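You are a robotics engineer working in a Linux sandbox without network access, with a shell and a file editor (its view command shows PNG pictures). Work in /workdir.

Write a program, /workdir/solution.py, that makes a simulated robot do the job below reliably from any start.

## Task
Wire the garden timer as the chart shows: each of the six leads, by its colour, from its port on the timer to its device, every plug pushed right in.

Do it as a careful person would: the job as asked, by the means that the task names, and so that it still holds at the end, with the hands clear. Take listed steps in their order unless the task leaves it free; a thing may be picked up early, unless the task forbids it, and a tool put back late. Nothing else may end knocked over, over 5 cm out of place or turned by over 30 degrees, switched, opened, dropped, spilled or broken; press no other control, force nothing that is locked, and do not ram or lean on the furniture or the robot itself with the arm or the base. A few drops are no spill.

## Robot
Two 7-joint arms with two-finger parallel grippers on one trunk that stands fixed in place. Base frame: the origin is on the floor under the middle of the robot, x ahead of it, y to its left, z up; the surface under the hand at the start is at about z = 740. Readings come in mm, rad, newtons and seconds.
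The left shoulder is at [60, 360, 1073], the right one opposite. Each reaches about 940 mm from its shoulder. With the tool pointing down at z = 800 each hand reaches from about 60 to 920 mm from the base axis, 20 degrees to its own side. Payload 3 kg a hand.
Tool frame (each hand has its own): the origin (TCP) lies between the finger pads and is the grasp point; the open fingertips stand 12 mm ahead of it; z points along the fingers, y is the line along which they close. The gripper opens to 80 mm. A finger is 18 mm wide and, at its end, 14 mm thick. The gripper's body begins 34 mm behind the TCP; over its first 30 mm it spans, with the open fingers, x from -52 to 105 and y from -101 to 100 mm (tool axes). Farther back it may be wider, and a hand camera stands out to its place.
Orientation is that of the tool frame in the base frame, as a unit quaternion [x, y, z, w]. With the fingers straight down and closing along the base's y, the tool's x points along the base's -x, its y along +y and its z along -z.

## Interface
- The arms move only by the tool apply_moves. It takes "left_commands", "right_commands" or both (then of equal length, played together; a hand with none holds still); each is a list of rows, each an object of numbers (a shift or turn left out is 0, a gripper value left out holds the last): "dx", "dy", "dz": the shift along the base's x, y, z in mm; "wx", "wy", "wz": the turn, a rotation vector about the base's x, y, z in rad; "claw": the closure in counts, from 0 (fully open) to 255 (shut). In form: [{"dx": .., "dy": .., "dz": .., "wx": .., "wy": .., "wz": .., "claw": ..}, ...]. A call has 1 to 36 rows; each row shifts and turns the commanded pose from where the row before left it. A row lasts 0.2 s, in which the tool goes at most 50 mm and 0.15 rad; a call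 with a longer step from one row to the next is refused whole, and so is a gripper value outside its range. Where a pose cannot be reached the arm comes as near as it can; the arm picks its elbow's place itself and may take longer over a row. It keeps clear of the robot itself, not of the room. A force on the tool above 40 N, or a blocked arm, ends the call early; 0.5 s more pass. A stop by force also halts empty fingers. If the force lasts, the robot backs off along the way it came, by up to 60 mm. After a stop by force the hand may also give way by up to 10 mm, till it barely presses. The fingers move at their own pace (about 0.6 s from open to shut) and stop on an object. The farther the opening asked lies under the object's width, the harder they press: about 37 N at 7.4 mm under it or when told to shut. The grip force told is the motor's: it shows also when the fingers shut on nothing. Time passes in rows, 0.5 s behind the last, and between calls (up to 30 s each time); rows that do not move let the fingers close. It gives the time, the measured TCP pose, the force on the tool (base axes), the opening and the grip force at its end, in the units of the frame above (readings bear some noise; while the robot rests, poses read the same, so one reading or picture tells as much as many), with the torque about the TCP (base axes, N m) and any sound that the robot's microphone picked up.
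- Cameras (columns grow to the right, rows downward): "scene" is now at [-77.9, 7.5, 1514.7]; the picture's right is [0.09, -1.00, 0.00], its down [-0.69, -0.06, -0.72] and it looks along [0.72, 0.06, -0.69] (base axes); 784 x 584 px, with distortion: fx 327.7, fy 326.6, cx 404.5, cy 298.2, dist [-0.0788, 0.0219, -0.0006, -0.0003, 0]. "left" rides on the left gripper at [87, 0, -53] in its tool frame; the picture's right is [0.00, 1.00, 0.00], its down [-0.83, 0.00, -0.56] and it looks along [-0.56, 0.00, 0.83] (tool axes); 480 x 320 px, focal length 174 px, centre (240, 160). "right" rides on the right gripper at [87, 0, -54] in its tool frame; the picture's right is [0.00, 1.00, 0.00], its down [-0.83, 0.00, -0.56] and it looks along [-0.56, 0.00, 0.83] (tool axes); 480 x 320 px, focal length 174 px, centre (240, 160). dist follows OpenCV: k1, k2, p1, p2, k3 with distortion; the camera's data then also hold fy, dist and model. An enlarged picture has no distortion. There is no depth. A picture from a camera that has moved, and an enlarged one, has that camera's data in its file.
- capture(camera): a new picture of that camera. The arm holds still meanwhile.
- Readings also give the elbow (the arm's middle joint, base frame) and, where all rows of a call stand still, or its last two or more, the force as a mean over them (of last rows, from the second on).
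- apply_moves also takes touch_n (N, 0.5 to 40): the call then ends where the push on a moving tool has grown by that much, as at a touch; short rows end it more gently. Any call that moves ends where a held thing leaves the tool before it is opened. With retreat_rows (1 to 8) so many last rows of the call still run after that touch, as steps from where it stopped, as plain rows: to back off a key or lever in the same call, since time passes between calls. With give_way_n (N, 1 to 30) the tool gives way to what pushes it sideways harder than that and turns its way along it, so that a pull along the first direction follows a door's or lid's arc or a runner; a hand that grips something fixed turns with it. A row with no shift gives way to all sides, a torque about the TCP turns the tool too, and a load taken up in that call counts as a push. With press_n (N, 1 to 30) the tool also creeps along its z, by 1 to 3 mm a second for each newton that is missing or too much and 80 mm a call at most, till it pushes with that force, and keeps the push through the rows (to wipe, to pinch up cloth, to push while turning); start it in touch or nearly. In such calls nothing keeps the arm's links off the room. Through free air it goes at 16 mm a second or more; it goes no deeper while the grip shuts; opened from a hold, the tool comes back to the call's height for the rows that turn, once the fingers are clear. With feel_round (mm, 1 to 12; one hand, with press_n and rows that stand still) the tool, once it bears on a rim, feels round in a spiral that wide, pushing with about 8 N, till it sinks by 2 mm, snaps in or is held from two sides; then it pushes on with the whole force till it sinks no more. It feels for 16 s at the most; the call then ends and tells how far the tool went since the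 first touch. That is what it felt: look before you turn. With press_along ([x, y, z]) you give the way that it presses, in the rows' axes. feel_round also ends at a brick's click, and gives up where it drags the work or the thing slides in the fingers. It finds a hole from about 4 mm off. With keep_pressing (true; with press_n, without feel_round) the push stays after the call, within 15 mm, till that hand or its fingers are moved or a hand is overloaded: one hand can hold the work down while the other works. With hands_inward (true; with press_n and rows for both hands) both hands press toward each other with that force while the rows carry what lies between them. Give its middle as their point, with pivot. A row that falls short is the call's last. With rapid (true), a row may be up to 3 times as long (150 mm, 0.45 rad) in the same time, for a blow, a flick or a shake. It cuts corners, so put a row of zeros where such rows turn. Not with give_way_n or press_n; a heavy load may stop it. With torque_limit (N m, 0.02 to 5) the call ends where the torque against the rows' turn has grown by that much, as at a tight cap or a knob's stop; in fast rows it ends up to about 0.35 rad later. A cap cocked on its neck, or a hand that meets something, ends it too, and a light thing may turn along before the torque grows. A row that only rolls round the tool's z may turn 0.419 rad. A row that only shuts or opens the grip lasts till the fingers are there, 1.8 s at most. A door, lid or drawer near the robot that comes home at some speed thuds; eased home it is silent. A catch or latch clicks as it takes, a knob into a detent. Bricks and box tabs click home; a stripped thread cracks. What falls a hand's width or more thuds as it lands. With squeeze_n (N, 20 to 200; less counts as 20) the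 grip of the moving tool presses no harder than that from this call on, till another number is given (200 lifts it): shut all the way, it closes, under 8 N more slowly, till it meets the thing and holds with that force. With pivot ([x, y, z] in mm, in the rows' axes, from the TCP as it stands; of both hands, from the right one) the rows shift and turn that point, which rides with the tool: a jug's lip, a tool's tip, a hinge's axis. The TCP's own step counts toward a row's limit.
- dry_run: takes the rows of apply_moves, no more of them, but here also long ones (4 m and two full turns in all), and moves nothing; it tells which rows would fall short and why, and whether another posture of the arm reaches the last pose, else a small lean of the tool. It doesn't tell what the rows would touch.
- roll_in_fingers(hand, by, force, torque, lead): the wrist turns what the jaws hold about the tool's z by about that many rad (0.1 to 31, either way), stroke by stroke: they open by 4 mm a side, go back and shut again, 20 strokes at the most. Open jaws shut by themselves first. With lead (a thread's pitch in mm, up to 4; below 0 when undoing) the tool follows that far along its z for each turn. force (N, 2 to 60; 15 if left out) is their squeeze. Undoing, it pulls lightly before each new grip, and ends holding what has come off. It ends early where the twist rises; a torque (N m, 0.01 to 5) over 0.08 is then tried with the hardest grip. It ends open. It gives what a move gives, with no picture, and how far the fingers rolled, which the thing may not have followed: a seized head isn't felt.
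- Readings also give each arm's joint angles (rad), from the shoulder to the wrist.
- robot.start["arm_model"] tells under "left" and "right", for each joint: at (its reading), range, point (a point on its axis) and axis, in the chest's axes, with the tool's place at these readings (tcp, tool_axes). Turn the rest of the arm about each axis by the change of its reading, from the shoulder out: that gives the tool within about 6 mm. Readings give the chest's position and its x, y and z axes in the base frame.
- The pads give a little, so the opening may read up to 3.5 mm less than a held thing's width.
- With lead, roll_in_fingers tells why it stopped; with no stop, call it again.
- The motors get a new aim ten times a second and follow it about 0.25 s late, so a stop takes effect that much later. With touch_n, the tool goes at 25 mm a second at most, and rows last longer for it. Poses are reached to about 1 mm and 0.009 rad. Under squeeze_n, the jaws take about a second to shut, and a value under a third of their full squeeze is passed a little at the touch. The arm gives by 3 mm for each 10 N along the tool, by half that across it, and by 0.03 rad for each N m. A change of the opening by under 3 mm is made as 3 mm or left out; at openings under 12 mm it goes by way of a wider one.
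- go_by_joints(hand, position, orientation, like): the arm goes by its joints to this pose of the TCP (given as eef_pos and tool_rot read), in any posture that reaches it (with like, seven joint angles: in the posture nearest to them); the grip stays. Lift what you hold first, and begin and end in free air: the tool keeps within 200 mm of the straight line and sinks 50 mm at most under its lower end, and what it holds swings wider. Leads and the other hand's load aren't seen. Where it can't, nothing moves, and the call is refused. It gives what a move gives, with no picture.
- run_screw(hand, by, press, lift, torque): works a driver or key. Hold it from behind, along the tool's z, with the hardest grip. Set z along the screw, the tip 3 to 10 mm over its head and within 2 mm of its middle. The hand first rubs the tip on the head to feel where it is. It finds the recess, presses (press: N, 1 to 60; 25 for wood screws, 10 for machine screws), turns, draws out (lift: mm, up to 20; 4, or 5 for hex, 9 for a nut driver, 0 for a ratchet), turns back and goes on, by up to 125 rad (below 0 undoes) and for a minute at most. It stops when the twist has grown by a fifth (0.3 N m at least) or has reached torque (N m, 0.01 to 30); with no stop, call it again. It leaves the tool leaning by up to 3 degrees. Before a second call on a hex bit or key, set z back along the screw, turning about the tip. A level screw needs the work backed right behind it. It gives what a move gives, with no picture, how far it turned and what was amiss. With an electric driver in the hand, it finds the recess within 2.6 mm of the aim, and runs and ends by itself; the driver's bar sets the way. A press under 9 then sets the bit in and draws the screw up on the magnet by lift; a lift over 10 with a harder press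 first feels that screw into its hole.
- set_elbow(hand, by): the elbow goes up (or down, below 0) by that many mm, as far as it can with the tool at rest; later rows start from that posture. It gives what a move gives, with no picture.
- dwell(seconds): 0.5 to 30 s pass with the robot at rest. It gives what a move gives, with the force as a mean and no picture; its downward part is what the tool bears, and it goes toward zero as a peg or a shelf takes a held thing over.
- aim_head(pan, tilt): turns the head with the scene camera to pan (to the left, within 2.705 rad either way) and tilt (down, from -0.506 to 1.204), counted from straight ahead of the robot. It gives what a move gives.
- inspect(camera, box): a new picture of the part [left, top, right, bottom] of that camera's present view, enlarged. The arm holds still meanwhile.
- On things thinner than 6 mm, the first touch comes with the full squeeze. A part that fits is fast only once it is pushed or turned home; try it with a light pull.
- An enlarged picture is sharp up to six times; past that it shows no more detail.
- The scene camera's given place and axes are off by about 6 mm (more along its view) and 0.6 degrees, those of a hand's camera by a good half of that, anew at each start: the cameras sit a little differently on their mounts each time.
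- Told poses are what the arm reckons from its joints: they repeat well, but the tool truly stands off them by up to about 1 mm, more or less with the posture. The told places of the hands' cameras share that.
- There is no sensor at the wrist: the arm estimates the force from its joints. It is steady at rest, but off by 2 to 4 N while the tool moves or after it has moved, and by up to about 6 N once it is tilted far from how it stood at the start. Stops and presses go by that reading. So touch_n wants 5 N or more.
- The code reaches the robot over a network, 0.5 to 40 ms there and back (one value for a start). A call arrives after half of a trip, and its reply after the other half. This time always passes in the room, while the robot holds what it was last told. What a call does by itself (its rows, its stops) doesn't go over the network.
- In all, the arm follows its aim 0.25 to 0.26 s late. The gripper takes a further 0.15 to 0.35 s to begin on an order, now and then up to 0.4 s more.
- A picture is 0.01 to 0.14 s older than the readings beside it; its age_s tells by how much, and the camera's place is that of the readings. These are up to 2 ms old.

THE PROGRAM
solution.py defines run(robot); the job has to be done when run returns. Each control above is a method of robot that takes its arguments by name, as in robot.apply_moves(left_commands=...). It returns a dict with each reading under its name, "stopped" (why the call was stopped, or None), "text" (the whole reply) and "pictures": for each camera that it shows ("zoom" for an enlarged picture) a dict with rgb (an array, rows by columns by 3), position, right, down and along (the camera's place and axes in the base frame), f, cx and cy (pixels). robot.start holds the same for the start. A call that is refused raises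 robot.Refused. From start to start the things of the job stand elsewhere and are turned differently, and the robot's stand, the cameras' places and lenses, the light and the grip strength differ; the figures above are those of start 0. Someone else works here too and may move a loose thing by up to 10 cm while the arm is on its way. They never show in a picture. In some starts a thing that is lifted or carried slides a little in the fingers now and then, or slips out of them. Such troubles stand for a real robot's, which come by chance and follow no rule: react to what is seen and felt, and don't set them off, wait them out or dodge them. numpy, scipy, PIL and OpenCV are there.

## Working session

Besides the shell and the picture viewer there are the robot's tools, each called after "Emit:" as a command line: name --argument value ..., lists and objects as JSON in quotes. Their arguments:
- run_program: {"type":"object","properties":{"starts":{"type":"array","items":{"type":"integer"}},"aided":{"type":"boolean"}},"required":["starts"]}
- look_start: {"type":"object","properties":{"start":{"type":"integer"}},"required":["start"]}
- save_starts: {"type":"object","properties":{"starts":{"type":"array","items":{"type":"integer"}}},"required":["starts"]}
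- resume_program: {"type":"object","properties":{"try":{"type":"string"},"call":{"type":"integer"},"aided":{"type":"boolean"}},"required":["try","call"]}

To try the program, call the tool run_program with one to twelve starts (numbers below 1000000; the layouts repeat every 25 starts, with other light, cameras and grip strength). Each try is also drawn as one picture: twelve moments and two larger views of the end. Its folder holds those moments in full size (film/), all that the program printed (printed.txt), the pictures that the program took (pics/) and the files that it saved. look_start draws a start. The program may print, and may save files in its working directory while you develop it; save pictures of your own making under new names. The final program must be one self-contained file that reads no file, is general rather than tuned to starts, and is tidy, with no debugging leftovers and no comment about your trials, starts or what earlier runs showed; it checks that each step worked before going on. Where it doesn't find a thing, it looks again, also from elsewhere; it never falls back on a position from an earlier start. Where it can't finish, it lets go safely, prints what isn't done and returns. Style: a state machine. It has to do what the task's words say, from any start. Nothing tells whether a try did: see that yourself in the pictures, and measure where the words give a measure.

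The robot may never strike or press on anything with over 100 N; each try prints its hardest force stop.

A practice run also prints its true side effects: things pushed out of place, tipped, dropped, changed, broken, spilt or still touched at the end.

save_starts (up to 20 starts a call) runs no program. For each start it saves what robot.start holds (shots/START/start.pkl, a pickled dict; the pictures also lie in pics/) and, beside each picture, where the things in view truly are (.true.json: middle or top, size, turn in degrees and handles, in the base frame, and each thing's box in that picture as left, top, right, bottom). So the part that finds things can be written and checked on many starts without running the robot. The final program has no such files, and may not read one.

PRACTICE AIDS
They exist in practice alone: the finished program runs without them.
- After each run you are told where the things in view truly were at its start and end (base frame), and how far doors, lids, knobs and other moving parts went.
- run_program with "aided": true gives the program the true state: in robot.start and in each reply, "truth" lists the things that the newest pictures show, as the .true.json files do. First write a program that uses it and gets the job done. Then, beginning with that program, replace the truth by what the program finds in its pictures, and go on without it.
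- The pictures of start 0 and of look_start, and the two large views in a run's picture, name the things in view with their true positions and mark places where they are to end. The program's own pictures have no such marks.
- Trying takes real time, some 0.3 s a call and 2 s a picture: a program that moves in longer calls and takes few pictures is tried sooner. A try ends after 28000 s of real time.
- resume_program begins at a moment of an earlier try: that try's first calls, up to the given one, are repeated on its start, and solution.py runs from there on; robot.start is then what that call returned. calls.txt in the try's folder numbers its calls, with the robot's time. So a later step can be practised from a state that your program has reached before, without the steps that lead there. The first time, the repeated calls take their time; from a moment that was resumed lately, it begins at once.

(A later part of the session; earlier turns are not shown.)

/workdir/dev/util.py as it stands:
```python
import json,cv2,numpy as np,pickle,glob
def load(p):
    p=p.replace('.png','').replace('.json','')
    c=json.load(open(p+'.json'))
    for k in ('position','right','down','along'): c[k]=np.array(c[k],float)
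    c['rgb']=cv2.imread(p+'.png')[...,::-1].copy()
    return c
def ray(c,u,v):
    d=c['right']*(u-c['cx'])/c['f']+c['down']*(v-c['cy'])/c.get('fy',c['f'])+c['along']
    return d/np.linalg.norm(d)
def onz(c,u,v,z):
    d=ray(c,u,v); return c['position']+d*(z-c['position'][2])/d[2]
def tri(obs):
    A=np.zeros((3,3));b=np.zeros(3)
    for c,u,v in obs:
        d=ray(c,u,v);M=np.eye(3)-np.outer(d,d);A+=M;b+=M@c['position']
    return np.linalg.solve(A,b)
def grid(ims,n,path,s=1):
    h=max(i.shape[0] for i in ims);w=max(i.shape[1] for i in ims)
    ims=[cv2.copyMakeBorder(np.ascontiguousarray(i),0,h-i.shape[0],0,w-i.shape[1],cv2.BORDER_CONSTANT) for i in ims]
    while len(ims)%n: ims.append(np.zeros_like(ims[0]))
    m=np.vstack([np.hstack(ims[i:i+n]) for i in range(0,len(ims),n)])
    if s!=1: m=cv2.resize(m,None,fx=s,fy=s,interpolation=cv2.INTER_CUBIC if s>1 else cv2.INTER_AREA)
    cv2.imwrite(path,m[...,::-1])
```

```bash
cd /workdir/dev && cat p2.py
```

```text
# ---------------------------------------------------------------- seeing the leads

Plug = namedtuple('Plug', 'colour centre heading pitch score')
TableTop = namedtuple('TableTop', 'front half_width')
HUES = {'red': (335, 18), 'yellow': (36, 72), 'green': (85, 175), 'blue': (190, 260)}
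UNSEEN, OFF_TABLE, GLARE = 255, 128, 64


def bit(colour):
    return 1 << COLOURS.index(colour)


GREYS = bit('black') | bit('white')  # these tell only against the table
BLINDING = {'black': OFF_TABLE, 'white': OFF_TABLE | GLARE}


def finger_solids(gap):
    """The corners of the convex parts of both fingers, in the tool's frame."""
    tip = box_corners((-9, 9), (gap / 2, gap / 2 + 14), (-6, 12))
    arm = np.vstack([box_corners((-9, 9), (gap / 2 + 8, gap / 2 + 14), (-6,)),
                     box_corners((-11, 11), (gap / 2 + 10, gap / 2 + 26), (-22, -36))])
    return [solid * [1, side, 1] for solid in (tip, arm) for side in (1, -1)]


def hand_mask(view, tcp, axes, gap, margin):
    """Where a hand camera's picture shows the hand itself."""
    mask = np.zeros(view.rgb.shape[:2], np.uint8)
    for solid in finger_solids(gap) + [box_corners((-52, 22), (-100, 100), (-34, -50))]:
        outline = cv2.convexHull(np.clip(view.project(tcp + solid @ axes.T), -4000, 4000).astype(np.int32))
        cv2.fillConvexPoly(mask, outline, 1)
    return cv2.dilate(mask, disc(max(1, int(margin * view.f / view.depth(tcp))))) > 0


def table_points(view):
    """The point of the table's plane behind each pixel."""
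    uv = np.stack(np.meshgrid(*map(np.arange, view.size)), axis=-1)
    rays = (np.dstack([(uv - view.centre) / view.f, np.ones(uv.shape[:2])]) @ view.axes.T).astype(np.float32)
    return view.position + rays * (view.position[2] / np.maximum(-rays[..., 2:], 0.02))


def without_thin_things(light, usable, radius):
    """A dark and a light estimate of a grey picture without the things that are narrower than a disc."""
    def closed(image):
        return cv2.erode(np.where(usable, cv2.dilate(np.where(usable, image, -9), disc(radius)), 9), disc(radius))

    return closed(-closed(-light)), -closed(-closed(light))


def ground_colour(rgb, on_table, scale):
    """The bare table's colour at each pixel, with the shadows on it; scale is in pixels for a millimetre."""
    size = rgb.shape[1::-1]
    small_size = (size[0] // 4, size[1] // 4)
    small = cv2.resize(rgb, small_size, interpolation=cv2.INTER_AREA)
    usable = cv2.resize(on_table.astype(np.float32), small_size, interpolation=cv2.INTER_AREA) > 0.99
    overall = np.median(small[usable] if usable.sum() > 50 else small.reshape(-1, 3), axis=0)
    ground = np.broadcast_to(overall, small.shape)
    for width, band in ((2.5, 0.35), (1.4, 0.22), (1.0, 0.16), (1.0, 0.13)):
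        ratio = np.log(small / ground)
        weight = (usable & (np.abs(ratio.mean(axis=2)) < band) & (np.ptp(ratio, axis=2) < 0.16)).astype(np.float32)
        spread = min(width * 11 * scale / 4, 25)
        total = cv2.GaussianBlur(small * weight[..., None], (0, 0), spread) + 0.01 * ground
        ground = total / (cv2.GaussianBlur(weight, (0, 0), spread)[..., None] + 0.01)
    light = np.log(small.max(axis=2) / ground.max(axis=2)).astype(np.float32)
    darkest, lightest = without_thin_things(light, usable & (np.ptp(ratio, axis=2) < 0.5), round(13 * scale / 4))
    ground = ground * np.exp(np.clip(np.clip(0, darkest, lightest), -2, 1) * usable)[..., None]
    return cv2.resize(ground.astype(np.float32), size, interpolation=cv2.INTER_LINEAR)


class Sight:
    """A view sorted pixel by pixel: a bit for each lead's colour, one where the table isn't behind,
    and one where the table is too bright for a white lead to show."""

    def __init__(self, view, top, hand=None):
        self.view = view
        self.hand = np.zeros(view.rgb.shape[:2], bool) if hand is None else hand_mask(view, *hand, margin=1.2)
        points = table_points(view)
        x, y = points[..., 0], points[..., 1]
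        on_table = (x > top.front + 2) & ((x < -13) | (np.abs(y) > 400) & (x < 40)) & (np.abs(y) < top.half_width - 4)
        on_table &= ~self.hand
        middle = points[tuple(view.size[::-1] // 2)]
        self.scale = view.f / min(np.linalg.norm(middle - view.position), 2.5 * view.position[2])
        rgb = cv2.GaussianBlur(view.rgb.astype(np.float32), (0, 0), 0.7) + 4
        ground = ground_colour(rgb, on_table, self.scale)
        hue, saturation, value = cv2.split(cv2.cvtColor(rgb / ground, cv2.COLOR_RGB2HSV))
        excess, room = (rgb / ground).mean(axis=2) - 1, (259 / ground).mean(axis=2) - 1
        vivid = (saturation > np.clip(0.14 + 0.8 * room, 0.16, 0.36)) & (value > 0.5)
        self.masks = {colour: vivid & ((hue - low) % 360 < (high - low) % 360) for colour, (low, high) in HUES.items()}
        self.masks['white'] = (saturation < 0.2) & (excess > np.clip(0.6 * room, 0.045, 0.2))
        self.masks['black'] = (saturation < 0.36) & (value < 0.57)
        bits = sum(mask.astype(np.uint8) * np.uint8(bit(colour)) for colour, mask in self.masks.items())
        wide = widened(bits, max(1, round(0.6 * self.scale)))
        wide |= widened(bits & np.uint8(GREYS), round(1 + 0.8 * self.scale))
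        both = np.array([bits, wide], np.uint8) | np.uint8(GLARE) * (room < 0.075)
        both = np.where(on_table, both, both & ~np.uint8(GREYS) | np.uint8(OFF_TABLE))
        self.exact, self.bits = np.where(self.hand, np.uint8(UNSEEN), both)
        self.soft = {}

    def likeness(self, colour):
        if colour not in self.soft:
            mask = self.masks[colour].astype(np.float32)
            if colour in ('black', 'white'):
                mask[self.hand] = 0.5 if colour == 'black' else mask[self.hand]
            self.soft[colour] = cv2.GaussianBlur(mask, (0, 0), max(0.8, 0.45 * self.scale))
        return self.soft[colour]


def leads_at_fingertips(sight, tcp, axes):
    """The leads that a hand's camera sees run in between the fingertips, as thick as they would look there."""
    grid = tcp + plane(np.arange(9, 25, 0.5), np.arange(-10, 10.1, 0.5), 11) @ axes.T
    seen = set()
    for colour, mask in sight.masks.items():
        patch = sight.view.sample(grid, np.uint8(mask & ~sight.hand))[0]
        if cv2.morphologyEx(patch, cv2.MORPH_OPEN, disc(2)).sum() > 80:
            seen.add(colour)
    return seen


def new_at_fingers(view, empty):
    """Where a hand's camera sees something as thick as a near cable that it didn't see from the same place
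    with empty fingers. Only the part of the picture counts that has no leads in the background."""
    now, before = (cv2.GaussianBlur(seen.rgb.astype(np.float32), (0, 0), 0.8) for seen in (view, empty))
    change = np.maximum(now - 1.15 * cv2.dilate(before, disc(2)), 0.8 * cv2.erode(before, disc(2)) - now).max(axis=2)
    return cv2.morphologyEx(np.uint8((change > 12) & (table_points(view)[..., 0] > 70)), cv2.MORPH_OPEN, disc(2))


def widened(bits, radius):
    return sum(cv2.dilate(bits & np.uint8(bit(colour)), disc(radius)) for colour in COLOURS)


def bulky(layer):
    """Where a layer of the map is as wide as a plug."""
    return cv2.morphologyEx(np.minimum(layer, 1), cv2.MORPH_OPEN, disc(5))


def plug_outline():
    """Points on a plug's outline: along the axis, across it, toward the eye; and the way out at each."""
    points = []
    for side in (1, -1):
        points += [(along, side * RADIUS, 0, 0, side, 0) for along in np.linspace(-14.5, 14, 8)]
        points += [(along, side * width, 0, 0, side, 0) for along, width in ((-20, 3.6), (-23, 3.3), (-25.5, 3.05))]
        points += [(along, side * 2.0, 0, 0, side, 0) for along in (-30, -34)]
        for end, angles in ((1, (8, 22, 36, 50, 64)), (-1, (48, 58, 68))):
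            for across, up in zip(np.sin(np.radians(angles)), np.cos(np.radians(angles))):
                points.append((end * HALF_BODY, side * RADIUS * across, RADIUS * up, end, side * across / 2, up / 2))
    return np.array(points)


OUTLINE = plug_outline()
REAR_OUTLINE = OUTLINE[(OUTLINE[:, 0] < -9) & (OUTLINE[:, 0] > -31)]


def outline_scores(sights, colour, poses, band, outline=OUTLINE):
    """How well plugs at these poses (x, y, z, heading, pitch) fill the colour's outline in the sights."""
    centre, axis = poses[:, None, :3], direction(poses[:, 3], poses[:, 4]).T[:, None]
    scores, weights = np.zeros(len(poses)), np.zeros(len(poses))
    for sight in sights:
        eye = sight.view.position - centre
        ahead = (eye * axis).sum(axis=2, keepdims=True)
        toward = eye - ahead * axis
        toward = toward / np.linalg.norm(toward, axis=2, keepdims=True)
        across = np.cross(axis, toward)
        bulge = toward * np.sign(outline[:, 3:4]) * np.sign(outline[:, :1] - ahead)
        rim = centre + outline[:, :1] * axis + outline[:, 1:2] * across + outline[:, 2:3] * bulge
        out = outline[:, 3:4] * axis + outline[:, 4:5] * across + outline[:, 5:] * bulge
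        inner, shown = sight.view.sample(rim - min(band, 2.0) * out, sight.likeness(colour))
        outer, also = sight.view.sample(rim + band * out, sight.likeness(colour))
        seen = shown & also
        scores += ((inner - outer) * seen).sum(axis=1)
        weights += np.maximum(seen.sum(axis=1), 0.8 * len(outline) * (seen[:1].mean() > 0.3))
    return scores / np.maximum(weights, 1)


def fit_plug(sights, guess, spread, bands=(2.5, 1.2)):
    """The plug near the guess; spread is the doubt along, across, up, in heading and in pitch."""
    axes = Frame(yaw=guess.heading).axes
    first = np.array([*guess.centre, guess.heading, guess.pitch])
    spread, rng = np.array(spread, float), np.random.default_rng(0)

    def poses(steps):
        shifts = steps * spread
        return first + np.column_stack([shifts[:, :3] @ axes.T, shifts[:, 3:]])

    mean, cloud = np.zeros(5), np.eye(5)
    for band in bands:
        for _ in range(5):
            steps = mean + np.vstack([np.zeros(5), rng.normal(size=(300, 5)) @ np.linalg.cholesky(cloud).T])
            merit = outline_scores(sights, guess.colour, poses(steps), band) - 0.012 * (steps ** 2).sum(axis=1)
            best = steps[np.argsort(-merit)[:24]]
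            cloud = (best - mean).T @ (best - mean) / len(best) + 1e-4 * np.eye(5)
            mean = best.mean(axis=0)
    found = poses(mean[None])
    score = outline_scores(sights, guess.colour, found, 2.0)[0]
    x, y, z, heading, pitch = found[0]
    return Plug(guess.colour, np.array([x, y, max(z, RADIUS)]), wrap(heading), pitch, score)


def seen_in_socket(sights, colour, y):
    """How clearly the sights show a plug of this colour in the socket at y, and how far it stands out."""
    outs = np.arange(-5.0, 11.1, 0.25)
    poses = np.array([[-HALF_BODY - out, y + side, SOCKET_Z, 0, 0] for out in outs for side in (-1, -0.5, 0, 0.5, 1)])
    scores = outline_scores(sights, colour, poses, 1.5, REAR_OUTLINE).reshape(len(outs), -1).max(axis=1)
    return scores.max(), np.average(outs, weights=np.maximum(scores - scores.max() + 0.08, 0))


class TableMap:
    """What lies before the board, level by level: the cells that the cameras agree to see in a lead's colour."""
    LEVELS = np.array([2.0, 6.0, 10.0, 14.0, 18.0, 23.0, 28.0, 33.0, 38.0, 43.0, 48.0, 53.0])

    def __init__(self, sights, low, high):
        self.sights, self.low = sights, np.array(low, float)
        self.shape = tuple(np.round(np.subtract(high, low)).astype(int))
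        eyes = {}
        for sight in sights:
            first = next(other for other in sights if np.linalg.norm(other.view.position - sight.view.position) < 5)
            eyes.setdefault(first, []).append(sight)
        self.pictures = [np.bitwise_and.reduce([self.slice(sight.view, sight.exact, 4.0) for sight in eye])
                         for eye in eyes.values()]
        self.layers, self.solid = np.zeros((2, len(self.LEVELS), *self.shape), np.uint8)
        self.grid = self.low + np.moveaxis(np.indices(self.shape), 0, -1)
        board = fixed_height(self.grid, ())
        for index, level in enumerate(self.LEVELS):
            slices = np.array([np.bitwise_and.reduce([self.slice(sight.view, sight.bits, level) for sight in eye])
                               for eye in eyes.values()])
            self.layers[index] = self.solid[index] = self.agreed(slices, level) * (board < level)
            if index >= 2:
                lying = np.array([self.lying_behind(eye[0].view.position, level) for eye in eyes.values()])
                self.solid[index] &= np.bitwise_or.reduce(np.where(slices == UNSEEN, 0, slices) & ~lying)
        shaded = cv2.dilate(np.bitwise_or.reduce(self.solid[:3]) & ~np.uint8(bit('black')), disc(4)) > 0
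        self.solid[:2, shaded] &= ~np.uint8(bit('black'))
        self.solid[2] |= self.solid[1] * bulky(self.solid[1])

    @staticmethod
    def agreed(slices, level):
        """A cell has a colour if two eyes see that there and none sees past the cell."""
        layer = np.zeros(slices.shape[1:], np.uint8)
        for colour in COLOURS:
            blind = (slices == UNSEEN) | (slices & BLINDING.get(colour, 0) > 0)
            seen = (slices & bit(colour) > 0) & ~blind
            needed = np.clip((~blind).sum(axis=0), 1 if level < 8 else 2, 2)
            covered = blind | (slices & ~np.uint8(OFF_TABLE | GLARE) > 0)
            layer[(seen.sum(axis=0) >= needed) & covered.all(axis=0)] |= bit(colour)
        return layer

    def lying_behind(self, eye, level):
        """The leads on the table that an eye sees through each cell of a level: they explain its colour there."""
        behind = np.zeros(self.shape, np.uint8)
        plug_tops = [self.layers[2] * bulky(self.layers[2])] if level > 10 else []
        for low, layer in zip(self.LEVELS, [*self.layers[:2], *plug_tops]):
            stretch = (eye[2] - low) / (eye[2] - level)
            warp = np.column_stack([stretch * np.eye(2), ((eye[:2] - self.low) * (1 - stretch))[::-1]])
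            behind |= cv2.warpAffine(layer, warp, self.shape[::-1], flags=cv2.INTER_NEAREST | cv2.WARP_INVERSE_MAP)
        return widened(behind, 2)

    def slice(self, view, bits, level):
        lens = np.array([[view.f, 0, view.centre[0]], [0, view.f, view.centre[1]], [0, 0, 1]])
        onto = np.column_stack([[0, 1, 0], [1, 0, 0], np.append(self.low, level) - view.position])
        return cv2.warpPerspective(bits, lens @ view.axes.T @ onto, self.shape[::-1],
                                   flags=cv2.INTER_NEAREST | cv2.WARP_INVERSE_MAP, borderValue=UNSEEN)

    def at(self, image, points, outside=0):
        cells = np.round(points[..., :2] - self.low).astype(int)
        inside = np.all((cells >= 0) & (cells < self.shape), axis=-1)
        cells = np.clip(cells, 0, np.array(self.shape) - 1)
        return np.where(inside, image[..., cells[..., 0], cells[..., 1]], outside)

    def confirm_with(self, other):
        """Drops what a map from other eyes doesn't show nearby: shadows and false depths."""
        seen = other.at(other.solid, self.grid, UNSEEN)
        for index, layer in enumerate(self.solid):
            layer &= widened(np.bitwise_or.reduce(seen[max(0, index - 2):index + 3]), 6)

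    def cells(self, colour):
        return np.any(self.solid & bit(colour), axis=0)

    def middle_of(self, colour):
        cells = np.argwhere(self.cells(colour))
        return self.low + (np.median(cells, axis=0) if len(cells) else np.divide(self.shape, 2))

    def highest(self, points, but):
        """The level of the highest lead over these points, leaving out the one of this colour."""
        others = self.at(self.solid, points.reshape(-1, 3)) & ~np.uint8(bit(but))
        return self.LEVELS[np.count_nonzero(others, axis=1) > 10].max(initial=0)

    def lying_on(self, colour):
        """The leads that lie across this one: they cut its picture into pieces."""
        around = cv2.dilate(self.cells(colour).astype(np.uint8), disc(4)) > 0
        votes = Counter()
        for bits in self.pictures:
            own = cv2.morphologyEx(np.uint8(around & (bits & bit(colour) > 0)), cv2.MORPH_OPEN, np.ones((2, 2)))
            _, pieces, stats, _ = cv2.connectedComponentsWithStats(own)
            pieces = np.where(stats[pieces, cv2.CC_STAT_AREA] > 40, pieces, 0).astype(np.uint16)
            first, last = cv2.erode(pieces - 1, disc(7)) + 1, cv2.dilate(pieces, disc(7))
            count, gaps = cv2.connectedComponents(np.uint8(first != last))
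            across = set()
            for gap in range(1, count):
                filling = bits[(gaps == gap) & (pieces == 0) & (bits != UNSEEN)]
                area, other = max((np.count_nonzero(filling & bit(name)), name) for name in COLOURS if name != colour)
                if area > 0.25 * len(filling):
                    across.add(other)
            votes.update(across)
        return votes

    def plugs(self, colour, plugged):
        """The plugs of one colour that aren't in a socket, the clearest first."""
        seats = [seat(socket) for socket in CHART[colour] if socket in plugged]
        seeds = []
        for level, layer in zip(self.LEVELS[1:9], self.layers[1:9]):
            bulk = cv2.GaussianBlur((layer & bit(colour) > 0).astype(np.float32), (0, 0), 5)
            peaks = np.argwhere((bulk > 0.58) & (bulk == cv2.dilate(bulk, disc(6))))
            seeds += [(bulk[tuple(cell)] - level / 150, np.append(self.low + cell, level)) for cell in peaks]
        places = []
        for _, point in sorted(seeds, key=lambda seed: -seed[0]):
            if len(places) < 8 and all(np.linalg.norm(point - place) > 16 for place in places):
                places.append(point)
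        found = []
        for plug in sorted((self.plug_near(colour, place) for place in places), key=unlikeliness):
            seated = any(np.linalg.norm(plug.centre - place) < 22 for place in seats)
            if plug.score > 0.5 and not seated and not any(overlap(plug, other) for other in found):
                flat = plug._replace(centre=np.append(plug.centre[:2], RADIUS), pitch=0.0)
                found.append(flat if plug.centre[2] < 8.5 else plug)
        return found[:2 - len(seats)]

    def plug_near(self, colour, point):
        sights = [sight for sight in self.sights if sight.view.sample(point[None, None])[1].all()]
        poses = np.array([[*point + along * direction(heading), heading, 0]
                          for heading in range(0, 360, 10) for along in range(-12, 13, 4)])
        best = poses[outline_scores(sights, colour, poses, 3.0).argmax()]
        return fit_plug(sights, Plug(colour, best[:3], best[3], 0.0, 0.0), (3, 2.5, 2, 7, 3 if point[2] < 12 else 10))

    def trace(self, colour, start, heading):
        """Follows a cable from a point on; gives x, y and heading at every 5 mm of it."""
        own = cv2.GaussianBlur(self.cells(colour).astype(np.float32), (0, 0), 1.5)
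        crossed = np.any(self.solid, axis=0) & ~self.cells(colour)
        gain = own + 0.3 * crossed - 0.4
        turns = np.arange(-24.0, 25.0, 6.0)
        paths, merits = np.array([[[*start[:2], heading]]]), np.zeros(1)
        best, best_merit = paths[0], 0.0
        for _ in range(int(CABLE_LENGTH / 5) - 2):
            headings = (paths[:, -1, 2:] + turns).ravel()
            ends = np.repeat(paths[:, -1, :2], len(turns), axis=0) + 5 * direction(headings, 0 * headings).T[:, :2]
            merits = (merits[:, None] - (turns / 45) ** 2).ravel() + self.at(gain, ends, -0.4)
            order = np.argsort(-merits)
            coarse = np.round(np.column_stack([ends / 2, headings / 10]))
            _, distinct = np.unique(coarse[order], axis=0, return_index=True)
            kept = order[np.sort(distinct)[:80]]
            steps = np.column_stack([ends, headings])[kept]
            paths, merits = np.concatenate([paths[kept // len(turns)], steps[:, None]], axis=1), merits[kept]
            if merits[0] > best_merit:
                best, best_merit = paths[0], merits[0]
            if merits[0] < best_merit - 3:
                break
        return best

    def longest_stretch(self, colour):
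        """A piece of a lead that is traced without a plug to begin from."""
        cells = np.argwhere(cv2.erode(self.cells(colour).astype(np.uint8), disc(1)))
        seeds = cells[len(cells) // 6::max(1, len(cells) // 3)] + self.low
        paths = [self.trace(colour, seed, heading) for seed in seeds for heading in range(0, 360, 45)]
        return max(paths, key=len, default=np.zeros((0, 3)))

    def height(self, colour, point):
        """The height of a lead where it passes over a point; None if it doesn't."""
        weights = (self.at(self.solid, np.append(point[:2], 0) + plane((-1, 0, 1), (-1, 0, 1), 0)) & bit(colour) > 0)
        weights = weights.sum(axis=(1, 2))
        if not weights.any():
            return None
        run = np.convolve(weights, [1, 1, 1], 'same').argmax()
        near = np.abs(np.arange(len(weights)) - run) <= 2
        return np.average(self.LEVELS[near], weights=weights[near])


def unlikeliness(plug):
    """Of two plugs that fit the pictures alike, the lower is the likelier."""
    return plug.centre[2] / 250 - plug.score


def overlap(plug, other):
    offset = other.centre - plug.centre
    axis = direction(plug.heading, plug.pitch)
    return np.linalg.norm(offset - np.clip(offset @ axis, -28, 22) * axis) < 9


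def first_edge(views, grid):
    """The first row of a grid on the table at which the colour steps all along the row; None if there is none."""
    steps = []
    for view in views:
        rgb, shown = view.sample(grid)
        light = np.log(rgb.astype(np.float32) + 4)
        steps.append(np.where(shown[5:] & shown[:-5], np.abs(light[5:] - light[:-5]).mean(axis=2), 0))
    steps = np.percentile(np.max(steps, axis=0), 25, axis=1)
    if steps.max() < 0.07:
        return None
    first = np.argmax(steps > 0.07)
    return grid[first + steps[first:first + 6].argmax() + 2, 0]


def table_top(views):
    """Where the table ends before the board, and at the nearer of its sides."""
    front = first_edge(views, plane(np.arange(-150, -350, -1), np.arange(-450, 451, 3), 0))
    if front is None:
        raise Setback("the table's front edge isn't seen")
    xs = np.arange(front[0] + 10, -20, 2)
    ends = [first_edge(views, plane(xs, side * np.arange(520, 760), 0).swapaxes(0, 1)) for side in (1, -1)]
    widths = [abs(end[1]) for end in ends if end is not None]
    if not widths:
        raise Setback("the table's ends aren't seen")
    return TableTop(float(front[0]), float(min(widths)))
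```

```bash
cd /workdir/dev && cat p3.py hook.py; for r in 043_start1 043_start21; do cat ../runs/$r/log.txt | cut -c1-400; done
```

```text
# ---------------------------------------------------------------- planning a grip

# A hold: the plug's middle in the tool's frame, and the tool's tilt and yaw when the plug points level along x.
Hold = namedtuple('Hold', 'offset lean turn')
USUAL_HOLD = Hold(np.array([-3.0, 0.0, 8.0]), 16.0, 0.0)
# A grip is direct if the plug can go from it into its socket, and shallow if the fingertips stay over a cable.
Grip = namedtuple('Grip', 'cost hand pose opening hold direct bite shallow', defaults=(False, 0.0, False))
# A spot on a cable: its place and heading, the heading toward the plug, and the length that would hang from there.
Spot = namedtuple('Spot', 'point heading toward length cost')
BLOCKED = 6.0  # a cost from which a grip isn't worth trying
FIRM_BITE = 1.0  # mm by which the fingertips must pass a plug's axis to push it home
RELAY = 2.5  # the cost of laying a plug down to take it anew
UPRIGHT, ROLLED = ((0,), 20), ((-18, -15, -12, -7, 7, 12, 15, 18), 17)  # the hand's rolls over a plug, and its opening


def hand_points():
    """Points on the parts of the hand that can come near the board, in the tool's frame."""
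    palm = box_corners((-22, 0, 22), np.linspace(-101, 101, 41), (-34,))
    boxes = [box_corners((-52, -28), (-18, 0, 18), (-46,)), box_corners((93,), (-18, -9, 0, 9, 18), (-48,)),
             box_corners((102,), (-18, 0, 18), (-60,)), box_corners((112,), (-18, 0, 18), (-72,))]
    knuckles = box_corners((-10, 10), (-36, -30, 30, 36), (-18,))
    tips = box_corners((-9, 0, 9), (-23, -16, -9, 9, 16, 23), (12,))
    return np.vstack([palm, *boxes, knuckles]), tips


UPPER_HAND, FINGERTIPS = hand_points()


def axes_of(poses):
    return tool_axes(*poses[:, 3:].T)


def headroom(poses, plugged):
    """How far each pose keeps the hand above the fixed things, and its upper part above the loose plugs."""
    upper, tips = (poses[:, None, :3] + part @ axes_of(poses).transpose(0, 2, 1) for part in (UPPER_HAND, FINGERTIPS))
    above = (upper[..., 2] - np.maximum(fixed_height(upper, plugged), 11)).min(axis=1)
    floor = fixed_height(tips, plugged)
    return np.minimum(above, np.where(floor > 0, tips[..., 2] - floor, 99).min(axis=1))


def within_reach(rig, hand, poses):
    """The poses with their yaw as the wrist can turn to it, and which of them the arm reaches."""
    along_tool = axes_of(poses)[..., 2]
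    arm = poses[:, :3] - 207 * along_tool - rig.shoulder(hand)
    along = (arm * along_tool).sum(axis=1)
    stretch = np.hypot(along, np.sqrt((arm ** 2).sum(axis=1) - along ** 2) - 88)
    easiest = np.degrees(np.arctan2(arm[:, 1], arm[:, 0])) - 45 * SIDE[hand]
    turned = poses.copy()
    turned[:, 3] = easiest + wrap(poses[:, 3] - easiest)
    return turned, (stretch < 700) & (np.abs(turned[:, 3] - easiest) < 146)


def holding(hold, centre, heading=0.0, roll=0.0):
    """The hand's pose that has the held plug level, with its middle at centre."""
    angles = heading + hold.turn, hold.lean, roll
    return pose(centre - tool_axes(*angles) @ hold.offset, *angles)


def hold_of(plug, hand_pose):
    backward = abs(wrap(hand_pose[3] - plug.heading)) > 90
    return Hold((plug.centre - hand_pose[:3]) @ tool_axes(*hand_pose[3:]),
                hand_pose[4] + (plug.pitch if backward else -plug.pitch), 180.0 * backward)


def at_tail(socket, lean, roll):
    """The hand's pose that has the pads just behind the body of a plug in its socket."""
    return holding(Hold(np.array([0.0, 0.0, 5.0]), lean, 0.0), seat(socket, 4 + HALF_BODY + 10), roll=roll)


def seating_roll(rig, hand, hold, socket, plugged):
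    """The least roll with which this hand can push the plug home; None if it can't."""
    if hold.turn:
        return None
    rolls = np.array([0, 5, 9]) * -SIDE[hand]
    poses = np.array([holding(hold, seat(socket), roll=roll) for roll in rolls])
    pushed = poses + [4, 0, 0, 0, 0, 0]
    possible = within_reach(rig, hand, pushed)[1] & (headroom(poses, plugged) > 1.5)
    return rolls[possible][0] if possible.any() else None


def grip_poses(point, heading, pitch, leans, rolls, opening, shallow=False):
    """Poses that have a point between the pads as deep as the table allows, and how far the tips pass it."""
    poses = np.array([pose(point, heading + turn, lean + sign * pitch, roll)
                      for turn, sign in ((0, 1), (180, -1)) for lean in leans for roll in rolls])
    axes = axes_of(poses)
    tips = box_corners((-9, 9), (-opening / 2 - 14, opening / 2 + 14), (12,))
    lowest = -(axes[:, 2] @ tips.T).min(axis=1)
    if shallow:
        lowest = np.maximum(lowest, CABLE_TOP - (axes[:, 2] @ box_corners((-9, 9), (-7, 7), (12,)).T).min(axis=1))
    depth = np.maximum((lowest - point[2]) / -axes[:, 2, 2], 5.0)
    poses[:, :3] -= depth[:, None] * axes[..., 2]
    return poses, 12 - depth


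def clutter(table, colour, point, heading, width):
    """What is in the fingers' way, for each millimetre from 30 behind a point to 30 ahead:
    beside it, over it, and so close by on the table that the fingers would shut on it."""
    across = np.arange(-26.0, 26.1)
    cells = table.at(table.solid, point + plane(np.arange(-30.0, 30.1), across, 0) @ Frame(yaw=heading).axes.T)
    level = table.LEVELS[:, None, None] - point[2] + width / 2
    middle = np.abs(across) <= width / 2 + 3
    cells = np.where(middle, cells & ~np.uint8(bit(colour)), cells) > 0
    low, high = (cells & (level <= 7)).any(axis=0), (cells & (level > 7)).any(axis=0)
    over = (cells & (level > width)).any(axis=0)
    beside = np.where(high, 0.05, 0.015 * low) * np.interp(np.abs(across), (0, 16, 26), (1, 1, 0.3))
    return beside[:, ~middle].sum(axis=1), over[:, middle].sum(axis=1), low[:, np.abs(across) <= 12].sum(axis=1)


def plug_grips(rig, table, plug, socket, plugged):
    """The ways to take a plug by its body, the best first."""
    beside, over, close = clutter(table, plug.colour, plug.centre, plug.heading, 2 * RADIUS)
    along = np.arange(-30, 31)
    axis = direction(plug.heading, plug.pitch)
    grips = []
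    for place, (rolls, opening) in itertools.product((-3, -6, -9, 0), (UPRIGHT, ROLLED)):
        pads = np.abs(along - place) <= 11
        burden = np.where(pads, 0.2, np.where(along > place, 0.04 * (along < 22), 0.015))
        covered, shallow = (over * burden).sum(), close[pads].sum() > 12
        cost = beside[pads].sum() + min(covered, BLOCKED + covered / 5) + 0.5 * shallow + 0.12 * abs(place + 3)
        point = plug.centre + place * axis
        poses, bites = grip_poses(point, plug.heading, plug.pitch, (16, 8, 22, 0), rolls, opening, shallow)
        room = headroom(poses, plugged)
        for hand in SIDE:
            turned, reached = within_reach(rig, hand, poses)
            for target, bite, clear in zip(*(values[reached & (room > 1)] for values in (turned, bites, room))):
                hold = hold_of(plug, target)
                direct = (bite > FIRM_BITE and covered < BLOCKED
                          and seating_roll(rig, hand, hold, socket, plugged) is not None)
                effort = np.linalg.norm(rig.shoulder(hand) - plug.centre) / 1000 + (0 if direct else RELAY)
                effort += 0.07 * abs(target[5]) + 0.02 * abs(hold.lean - 14) + hold.turn / 180
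                risk = 0.2 * max(0, 4 - clear) + 1.2 * max(0, FIRM_BITE + 0.5 - bite)
                grips.append(Grip(cost + effort + risk, hand, target, opening, hold, direct, bite, shallow))
    return sorted(grips, key=lambda grip: grip.cost)


def cable_grips(rig, table, colour, spots, plugged):
    """The ways to pinch a cable, the best first; their holds count the cable as straight up to the plug."""
    grips = []
    for spot in spots:
        height = table.height(colour, spot.point)
        if height is None:
            continue
        point = np.append(spot.point, max(2.0, height - 2))
        beside, over, _ = clutter(table, colour, point, spot.heading, 4.0)
        cost = spot.cost + 2 * beside[19:42].sum() + 0.2 * over[19:42].sum() + point[2] / 20
        poses = grip_poses(point, spot.heading, 0, (0, 8, 16), (0,), 14)[0]
        room = headroom(poses, plugged)
        for hand in SIDE:
            turned, reached = within_reach(rig, hand, poses)
            for target, clear in zip(turned[reached & (room > 2)], room[reached & (room > 2)]):
                offset = (point + spot.length * direction(spot.toward) - target[:3]) @ tool_axes(*target[3:])
                hold = Hold(offset, target[4], wrap(target[3] - spot.toward))
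                effort = np.linalg.norm(rig.shoulder(hand) - point) / 1000 + abs(hold.turn) / 360 + 0.04 * hold.lean
                grips.append(Grip(cost + effort + 0.15 * max(0, 6 - clear), hand, target, 14, hold))
    return sorted(grips, key=lambda grip: grip.cost)


def bend_spots(path):
    """Spots about the middle of a lead that is traced from one of its plugs; its bend is the best."""
    spots = []
    for index, (x, y, heading) in list(enumerate(path))[20:70]:
        toward, aside = bearing(path[0, :2] - (x, y)), abs(5 * index - CABLE_LENGTH / 2)
        cost = aside / 50 + 1.5 * abs(np.cos(np.radians(heading - toward)))
        spots.append(Spot(np.array([x, y]), heading, toward, CABLE_LENGTH / 2 + aside - TAIL_END, cost))
    return spots


def end_spots(path, from_loose_end):
    """Spots toward the loose end of a lead that is traced from that plug or from the one in its socket."""
    spots = []
    for index, (x, y, heading) in list(enumerate(path))[3:28] if from_loose_end else list(enumerate(path))[16:]:
        length = (5 * index if from_loose_end else CABLE_LENGTH - 5 * index) - TAIL_END
        spots.append(Spot(np.array([x, y]), heading, heading + 180 * from_loose_end, length, max(length, 60) / 50))
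    return spots


def clearance(table, bits):
    return cv2.distanceTransform((~np.any(table.solid & np.uint8(bits), axis=0)).astype(np.uint8), cv2.DIST_L2, 3)


def side_spot(rig, top, hand, hold):
    """The hand's last pose when it lays a whole lead at the table's end, the plugs toward the board; or None."""
    y = np.clip(top.half_width - 95, 420, 505) * SIDE[hand]
    x = top.front - 35 + 0.4 * (np.linalg.norm(hold.offset) + TAIL_END - CABLE_LENGTH / 2)
    poses, reached = within_reach(rig, hand, np.array([pose((x, y, 20), hold.turn, hold.lean)]))
    return poses[0] if reached[0] else None


def free_spot(rig, table, top, colour, hand, hold, socket, plugged, avoid):
    """A pose that lays the held plug on a clear part of the table, in reach of a hand that can seat it,
    and not under its own cable if that comes down from a socket."""
    clear, own = clearance(table, ~np.uint8(bit(colour))), clearance(table, bit(colour))
    spots = plane(np.arange(top.front + 35, -55, 8), np.arange(-440, 441, 10), RADIUS).reshape(-1, 3)
    here, length = rig.pose(hand), np.linalg.norm(hold.offset)
    takers = [taker for taker in SIDE if seating_roll(rig, taker, USUAL_HOLD, socket, plugged) is not None]
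    anchors = [seat(other) for other in CHART[colour] if other in plugged]
    footprint = np.array([[-3, -14, 0], [-3, 14, 0], [14, 0, 0], [-20, 0, 0]])
    shifts = np.hstack([spots, np.zeros_like(spots)])
    best, best_cost = None, np.inf
    for heading in range(-90, 91, 15):
        poses, reached = within_reach(rig, hand, holding(hold, np.zeros(3), heading) + shifts)
        around = spots[:, None] + footprint @ Frame(yaw=heading).axes.T
        cost = 0.35 * np.maximum(0, 24 - table.at(clear, around).min(axis=1))
        cost += 0.1 * np.maximum(0, 20 - table.at(own, around).min(axis=1))
        cost += np.linalg.norm(spots[:, :2] - here[:2], axis=1) / 150 + np.abs(poses[:, 3] - here[3]) / 120
        cost += np.abs(spots[:, 1] - SOCKETS[socket]) / 400 + abs(heading) / 90
        cost += np.maximum(0, top.front + 70 - spots[:, 0] + 30 * np.cos(np.radians(heading))) / 25
        for anchor in anchors:
            cost += np.maximum(0, np.linalg.norm(poses[:, :3] - anchor, axis=1) + length + 90 - CABLE_LENGTH) / 10
            cost += np.maximum(0, 60 - np.abs(spots[:, 1] - anchor[1])) / 30
        for place in avoid:
            cost += 3 * (np.linalg.norm(spots[:, :2] - place[:2], axis=1) < 35)
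        again = holding(USUAL_HOLD, np.zeros(3), heading) + shifts
        margins = [again + [*offset, 0, turn, 0, 0] for *offset, turn in ((20, 20, 15), (20, -20, -15))]
        retaken = np.any([np.all([within_reach(rig, taker, tried)[1] for tried in margins], axis=0)
                          for taker in takers], axis=0)
        order = np.flatnonzero(reached & retaken & (cost < best_cost))
        order = order[np.argsort(cost[order])][:300]
        if len(order):
            fits = np.min([headroom(tried[order], plugged) for tried in (poses, *margins)], axis=0) > 3
            if fits.any():
                best, best_cost = poses[order[fits][0]], cost[order[fits][0]]
    return best


# ======== DEV HOOK
import time, pickle, sys
_PAL=np.array([[0,200,0],[255,230,0],[255,0,0],[0,80,255],[255,255,255],[0,0,0]])
def _paint(T):
    im=np.full(T.shape+(3,),120,np.uint8)
    for lv,layer in zip(T.LEVELS,T.solid):
        for i in range(6): im[(layer>>i)&1>0]=_PAL[i] if lv<12 else (_PAL[i]*0.55+np.array([110,50,110])).astype(np.uint8)
    return im
def _f(x): return np.round(np.array(x,float),1).tolist()
_LOG=open('log.txt','w')
def _log(*a):
    print(*a,file=_LOG); _LOG.flush()
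def _spy(name,fmt):
    f=globals()[name]
    def g(*a,**k):
        r=f(*a,**k); _log('     ',name,fmt(r,*a)); return r
    globals()[name]=g
_seen=seen_in_socket
_SEEN=[]
def seen_in_socket(s,c,y):
    r=_seen(s,c,y); _SEEN.append(f'{c[:3]}{y}:{r[0]:.2f}/{r[1]:.1f}'); return r
_laf=leads_at_fingertips
def leads_at_fingertips(s,tcp,ax):
    r=_laf(s,tcp,ax); w=_DEV['w']; o=r-{w.step.colour}
    if o:
        _SEEN.append('TIPS:'+','.join(o)); cv2.imwrite(f'tips{w.rounds:02d}_{len(_SEEN)}.jpg',s.view.rgb[...,::-1])
    return r
_naf=new_at_fingers
def new_at_fingers(v,e):
    r=_naf(v,e); w=_DEV['w']
    if r.sum(): _SEEN.append(f'HANG{r.sum()}')
    cv2.imwrite(f'fing{w.rounds:02d}.png',np.hstack([v.rgb,e.rgb])[...,::-1])
    return r
_TM=TableMap.__init__
_MAPS=[]
def _tm(self,*a):
    _TM(self,*a); _MAPS[:]=[self]
TableMap.__init__=_tm
_NCALL=[0]
class _Count:
    def __init__(s,r): s.r=r; s.start=r.start; s.Refused=r.Refused; s.truth=None
    def __getattr__(s,n):
        f=getattr(s.r,n)
        def g(**k):
            _NCALL[0]+=1
            r=f(**k)
            if r.get('truth'): s.truth=r['truth']
            if r.get('stopped') and n=='apply_moves': _log('      stopped:',r['stopped'][:90]) if 'as much as' not in r['stopped'] else None
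            if 'feel_round' in k: _log('      feel:',[l for l in r['text'].split('\n') if l.split(':')[0] not in r])
            return r
        return g
_DEV={}
_play=Rig.play
def _pl(self,rows,**k):
    r=_play(self,rows,**k)
    if len(rows)==1 and len(list(rows.values())[0])==len(ROCKING)+1 and not k and abs(list(rows.values())[0][0]['dz']-1.5)<1e-6: _SEEN.append('W')
    return r
Rig.play=_pl
_shift=Rig.shift
def _sh(self,hand,by,*a,**k):
    w=_DEV['w']
    if w.hold is None: _SEEN.append(f"({at_tail(w.step.socket,*self.pose(hand)[4:])[0]+5-self.pose(hand)[0]:.1f},{-self.force(hand)[0]:.0f})")
    else: _SEEN.append(f"({seat(w.step.socket)[0]-(self.tool(hand)[0]+self.tool(hand)[1]@w.hold.offset)[0]:.1f},{-self.force(hand)[0]:.0f})")
    return _shift(self,hand,by,*a,**k)
Rig.shift=_sh
_carry=Wiring.carry
def _filmed(self,*targets,**k):
    if not _DEV.get('film'): return _carry(self,*targets,**k)
    last=self.rig.pose(self.hand)
    for t in targets:
        n=max(1,int(round(np.linalg.norm((t-last)[:3])/_DEV['film'])))
        for st in np.linspace(last,t,n+1)[1:]:
            _carry(self,st,**k); _DEV['n']=_DEV.get('n',0)+1
            y=self.rig.pose(self.hand)[1]*0.8
            v=self.rig.look('scene',box_corners((-330,20),(y-300,y+300),(0,)))
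            cv2.imwrite(f"f{_DEV['n']:02d}.jpg",v.rgb[...,::-1])
        last=t
Wiring.carry=_filmed
def _handpic(self,tag):
    tcp,ax=self.rig.tool(self.hand)
    v=self.rig.look(self.hand,tcp+box_corners((-20,40),(-35,35),(0,30))@ax.T)
    cv2.imwrite(f'hand{self.rounds:02d}_{tag}.jpg',v.rgb[...,::-1])
    pickle.dump((v.picture,self.hand,(tcp,ax,self.rig.gap(self.hand))),open(f'hand{self.rounds:02d}_{tag}.pkl','wb'))
_lift=Wiring.lift
def _lift2(self):
    if not _DEV.get('handpics'): return _lift(self)
    _handpic(self,0); c=Wiring.carry
    def one(self,*ts,**k):
        for i,t in enumerate(ts): c(self,t,**k); _handpic(self,i+1)
    Wiring.carry=one
    try: r=_lift(self)
    finally: Wiring.carry=c
    return None if _DEV['handpics']==2 else r
Wiring.lift=_lift2
def _wrap(name):
    f=getattr(Wiring,name)
    def g(self):
        t0=time.time(); c0=_NCALL[0]; err=None; nxt=None; _SEEN.clear(); rig=self.rig
        if name=='survey':
            pickle.dump(dict(call=c0,frame=(rig.frame.origin,rig.frame.yaw),fix=rig.fix,mount=rig.mount,top=tuple(self.top),more=dict(laid_out=Counter(self.laid_out),tries=Counter(self.tries),pressed={k:list(v) for k,v in self.pressed.items()},last_colour=self.last_colour,waiting=dict(self.waiting)),plugged=dict(self.plugged),failures={c:[tuple(x) for x in v] for c,v in self.failures.items()},rounds=self.rounds,yaw=dict(rig.yaw),lens=rig.lens if self.rounds==0 else None),open(f'state{self.rounds+1:02d}.pkl','wb'))
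        prior=self.hold
        try: nxt=f(self)
        except Exception as e: err=e
        h=self.hand; x=''
        st=self.step
        if name=='calibrate': x=f'{_f(rig.frame.origin)} {rig.frame.yaw:.2f} top {self.top}'
        if name=='survey' and err: x=' '.join(_SEEN)
        if name=='survey' and not err:
            x=f'R{self.rounds} in {len(self.plugged)} '+' '.join(_SEEN)+' | '+' '.join(f'{c[:3]}({p.centre[0]:.0f},{p.centre[1]:.0f},{p.centre[2]:.0f} h{p.heading:.0f} {p.score:.2f})' for c in self.loose for p in self.loose[c])
            im=_paint(self.table)
            for c in self.loose:
                for p in self.loose[c]:
                    a=(p.centre[:2]-self.table.low)[::-1]; b=a+direction(p.heading)[1::-1]*35
                    cv2.line(im,tuple(a.astype(int)),tuple(b.astype(int)),(0,255,255),1)
            cv2.imwrite(f'map{self.rounds:02d}.png',im[::-1,::-1,::-1])
            S=self.table.sights
            cv2.imwrite(f'top{self.rounds:02d}.jpg',_mosaic(S[:3])[...,::-1])
            if _DEV.get('keep',1): pickle.dump([(s.view.picture,'scene' if i<3 else 'left' if i<6 else 'right',None if i<3 else (*rig.tool('left' if i<6 else 'right'),80)) for i,s in enumerate(S)],open(f'survey{self.rounds:02d}.pkl','wb'))
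        if name in('choose','approach') and st and st.grip:
            x=f'{st.colour}->{st.socket} {h} cost {st.cost:.1f}/{st.grip.cost:.1f} {"BEND" if st.socket is None else "CABLE" if st.spots else "direct" if st.grip.direct else "RELAY"}{"-SHALLOW"*bool(st.grip.shallow)} {_f(st.grip.pose)}'+(f' plug {_f(st.plug.centre)} h{st.plug.heading:.0f} p{st.plug.pitch:.0f} s{st.plug.score:.2f}' if st.plug else '')
        if name=='choose': x+=' cover '+' '.join(f'{c[:3]}<'+','.join(f'{o[:3]}{n}' for o,n in v.items()) for c in self.loose for v in [self.table.lying_on(c)] if v)
        if name=='approach' and _MAPS and _MAPS[0] is not self.table:
            m=_MAPS[0]
            cv2.imwrite(f'near{self.rounds:02d}.jpg',np.hstack([s.view.rgb for s in m.sights]+[cv2.resize(_paint(m)[::-1,::-1],(320,320),interpolation=cv2.INTER_NEAREST)])[...,::-1])
        if name in('take','lift','bring','insert','aim','press_home','lay_down','lay_out','draw_out','unthread','reach_tail','haul_in','slip_free'):
            x=f'{_f(rig.pose(h))} gap {rig.gap(h)} F {_f(rig.force(h))} '+' '.join(_SEEN)
        if name=='measure': x=f'prior {_f(prior.offset)} {prior.lean:.0f} now {_f(self.hold.offset)} {self.hold.lean:.0f} s{_DEV.get("score",0):.2f}'
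        if name in('insert',) and rig.robot.truth and st:
            tr=rig.robot.truth; tr=tr['things'] if isinstance(tr,dict) else tr
            tcp,ax=rig.tool(h)
            c=[rig.frame.from_base(np.array(t['centre'])) for t in tr if t['name']==st.colour+' plug']
            if c:
                c=min(c,key=lambda p:np.linalg.norm(p-tcp)); x+=f' TRUE {_f((c-tcp)@ax)} at {_f(c-seat(st.socket))}'
        if name in('insert',): cv2.imwrite(f'{name}{self.rounds:02d}_{self.pushes}.jpg',_DEV['last'].view.rgb[...,::-1])
        _log(f'#{c0} t{rig.reading["t"]:.0f} {time.time()-t0:.0f}s {name}',x,f'!!! {err}' if err else '')
        if err: raise err
        if name=='survey' and self.rounds>=_DEV.get('stop',99): return None
        return nxt
    g.__name__=name
    setattr(Wiring,name,g)
def _mosaic(S):
    g=plane(np.arange(40.,-290,-1)*1,np.arange(560.,-560,-1),10); out=np.zeros(g.shape,np.uint8)
    for s in S:
        im,sh=s.view.sample(g); out[sh]=im[sh]
    return out
_sight=Wiring.sight
def _s(self,*a):
    _DEV['last']=_sight(self,*a); return _DEV['last']
Wiring.sight=_s
_fit=fit_plug
def fit_plug(*a,**k):
    r=_fit(*a,**k); _DEV['score']=r.score; return r
for _n in 'find_board calibrate survey choose approach take lift draw_out unthread haul_in lay_out lay_down let_go bring aim insert reach_tail press_home slip_free recover finish'.split():
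    if hasattr(Wiring,_n): _wrap(_n)
def run(robot):
    rb=_Count(robot)
    if _DEV.get('resume'): rb.start=dict(robot.start,pictures=pickle.load(open(f'/workdir/runs/{_DEV.get("first",_DEV["resume"][0])}/state01.pkl','rb'))['lens'])
    w=_DEV['w']=Wiring(rb)
    if _DEV.get('resume'):
        d,n=_DEV['resume']; s=pickle.load(open(f'/workdir/runs/{d}/state{n:02d}.pkl','rb')); rig=w.rig
        rig.frame=Frame(*s['frame']); rig.fix=s['fix']; rig.mount=s['mount']; rig.yaw=s['yaw']
        rig.lens=pickle.load(open(f'/workdir/runs/{_DEV.get("first",d)}/state01.pkl','rb'))['lens']
        w.top=TableTop(*s['top']); w.__dict__.update(s['more']); w.pressed={k:v if isinstance(v,list) else [v] if np.isfinite(v) else [] for k,v in w.pressed.items()}; w.plugged=s['plugged']; w.failures={c:[Failure(*x) for x in v] for c,v in s['failures'].items()}; w.rounds=s['rounds']
        _NCALL[0]=s['call']; w.find_board=w.survey
    w.run()
    print('rounds',w.rounds,'troubles',w.setbacks,'t',w.rig.reading['t'])
#0 t2 4s find_board  
#4 t31 34s calibrate [776.6, -100.2, 739.4] 0.03 top TableTop(front=-251.0, half_width=598.0) 
#36 t32 11s survey R1 in 0  | gre(-130,-53,6 h95 0.94) gre(-170,9,6 h95 0.73) yel(-206,67,6 h-104 0.96) yel(-160,126,6 h-100 0.95) red(-55,128,6 h-68 0.93) red(-56,60,6 h-63 0.90) blu(-194,-78,6 h80 0.99) blu(-158,-141,6 h87 0.94) whi(-100,108,6 h-96 0.81) whi(-133,41,6 h-84 0.76) bla(-73,-87,6 h63 0.86) bla(-75,-159,6 h68 0.78) 
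#48 t32 1s choose yellow->None left cost 3.1/3.1 BEND [-129.4, 334.7, 12.0, -184.3, 0.0, 0.0] cover yel<red2,whi2 red<whi2,yel3 blu<gre2 whi<red3,yel2 bla<gre2,blu2 
#48 t44 9s approach yellow->None left cost 6.3/3.2 BEND [-129.3, 335.7, 12.0, -184.3, 0.0, 0.0] 
#54 t53 17s take [-129.5, 335.9, 15.2, -184.2, 0.1, 0.3] gap 2.2 F [0.8, 0.1, 2.0]  
#58 t78 98s unthread [-138.2, 276.5, 455.1, -183.8, -0.1, 0.5] gap 2.2 F [0.6, 1.6, -1.1]  
#74 t115 85s lay_out [-275.9, 503.4, 26.3, -86.2, -0.2, 0.0] gap 2.2 F [0.1, 1.5, -0.2]  
#96 t118 4s let_go  
#98 t138 21s survey R2 in 0  | gre(-170,9,6 h95 0.96) gre(-130,-52,6 h95 0.94) yel(-116,537,6 h2 0.98) yel(-81,477,6 h31 0.96) red(-58,142,6 h-62 0.93) red(-57,62,6 h-66 0.92) blu(-194,-78,6 h80 0.99) blu(-158,-141,6 h86 0.93) whi(-100,110,6 h-88 0.82) whi(-131,49,6 h-103 0.77) bla(-73,-86,6 h63 0.86) bla(-75,-159,6 h68 0.78) 
#0 t2 4s find_board  
#4 t30 35s calibrate [776.7, -100.9, 738.7] -0.06 top TableTop(front=-251.0, half_width=600.0) 
#36 t32 11s survey R1 in 0  | gre(-126,-59,6 h73 0.96) gre(-127,-132,6 h89 0.94) yel(-197,87,6 h-80 0.97) yel(-218,18,6 h-80 0.93) red(-41,173,6 h-71 0.89) red(-48,100,6 h-66 0.88) blu(-227,-94,6 h83 0.99) blu(-184,-140,6 h90 0.94) whi(-91,114,6 h-109 0.82) whi(-141,58,6 h-105 0.77) bla(-57,-151,6 h54 0.86) bla(-66,-83,6 h82 0.85) 
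#48 t32 1s choose blue->None right cost 2.9/2.9 BEND [-171.4, -350.5, 12.0, 174.3, 0.0, 0.0] cover gre<blu2,bla2 red<whi3 blu<gre2 whi<red3 bla<blu2,gre2 
#48 t44 9s approach blue->None right cost 6.6/3.7 BEND [-163.9, -349.1, 12.0, 178.6, 0.0, 0.0] 
#54 t52 16s take [-163.2, -348.4, 13.9, 178.3, -0.3, 0.2] gap 2.4 F [-0.8, 0.1, 0.4]  
#58 t77 113s unthread [-179.2, -290.7, 453.6, 178.3, -0.3, 0.2] gap 2.4 F [-1.2, -0.3, -0.5]  
#74 t115 88s lay_out [-275.6, -504.7, 26.7, 72.6, 0.0, 0.3] gap 2.4 F [-0.2, 0.2, 1.6]  
#96 t118 4s let_go  
#98 t139 23s survey R2 in 0  | gre(-155,-208,6 h71 0.94) gre(-164,-277,6 h65 0.83) yel(-197,87,6 h-80 0.97) yel(-219,18,6 h-80 0.94) red(-48,100,6 h-66 0.90) red(-41,173,6 h-71 0.89) blu(-129,-533,6 h-11 0.99) blu(-78,-476,6 h-30 0.99) whi(-91,114,6 h-109 0.82) whi(-141,58,6 h-105 0.77) bla(-99,-126,6 h70 0.85) bla(-99,-196,6 h52 0.79) 
```

```bash
cd /workdir/dev && cat show.py; ls ../runs/043_start21; python show.py 043_start21 4 0.5 'f0[1-9].jpg' 'f1[0-2].jpg'
```

```text
import sys,glob
from util import *
d=sys.argv[1]; n=int(sys.argv[2]); s=float(sys.argv[3])
fs=[f for p in sys.argv[4:] for f in sorted(glob.glob(f'/workdir/runs/{d}/{p}'))]
ims=[]
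for f in fs:
    im=cv2.imread(f)[...,::-1].copy(); cv2.putText(im,f.split('/')[-1][:-4],(3,14),0,0.5,(255,0,255),1); ims.append(im)
grid(ims,n,'/workdir/dev/v/a.png',s)
calls.txt
f01.jpg
f02.jpg
f03.jpg
f04.jpg
f05.jpg
f06.jpg
f07.jpg
f08.jpg
f09.jpg
f10.jpg
f11.jpg
f12.jpg
f13.jpg
f14.jpg
f15.jpg
f16.jpg
f17.jpg
f18.jpg
f19.jpg
film
film.png
fing02.png
log.txt
map01.png
map02.png
near01.jpg
pics
printed.txt
solution.py
state01.pkl
state02.pkl
survey01.pkl
survey02.pkl
top01.jpg
top02.jpg
```

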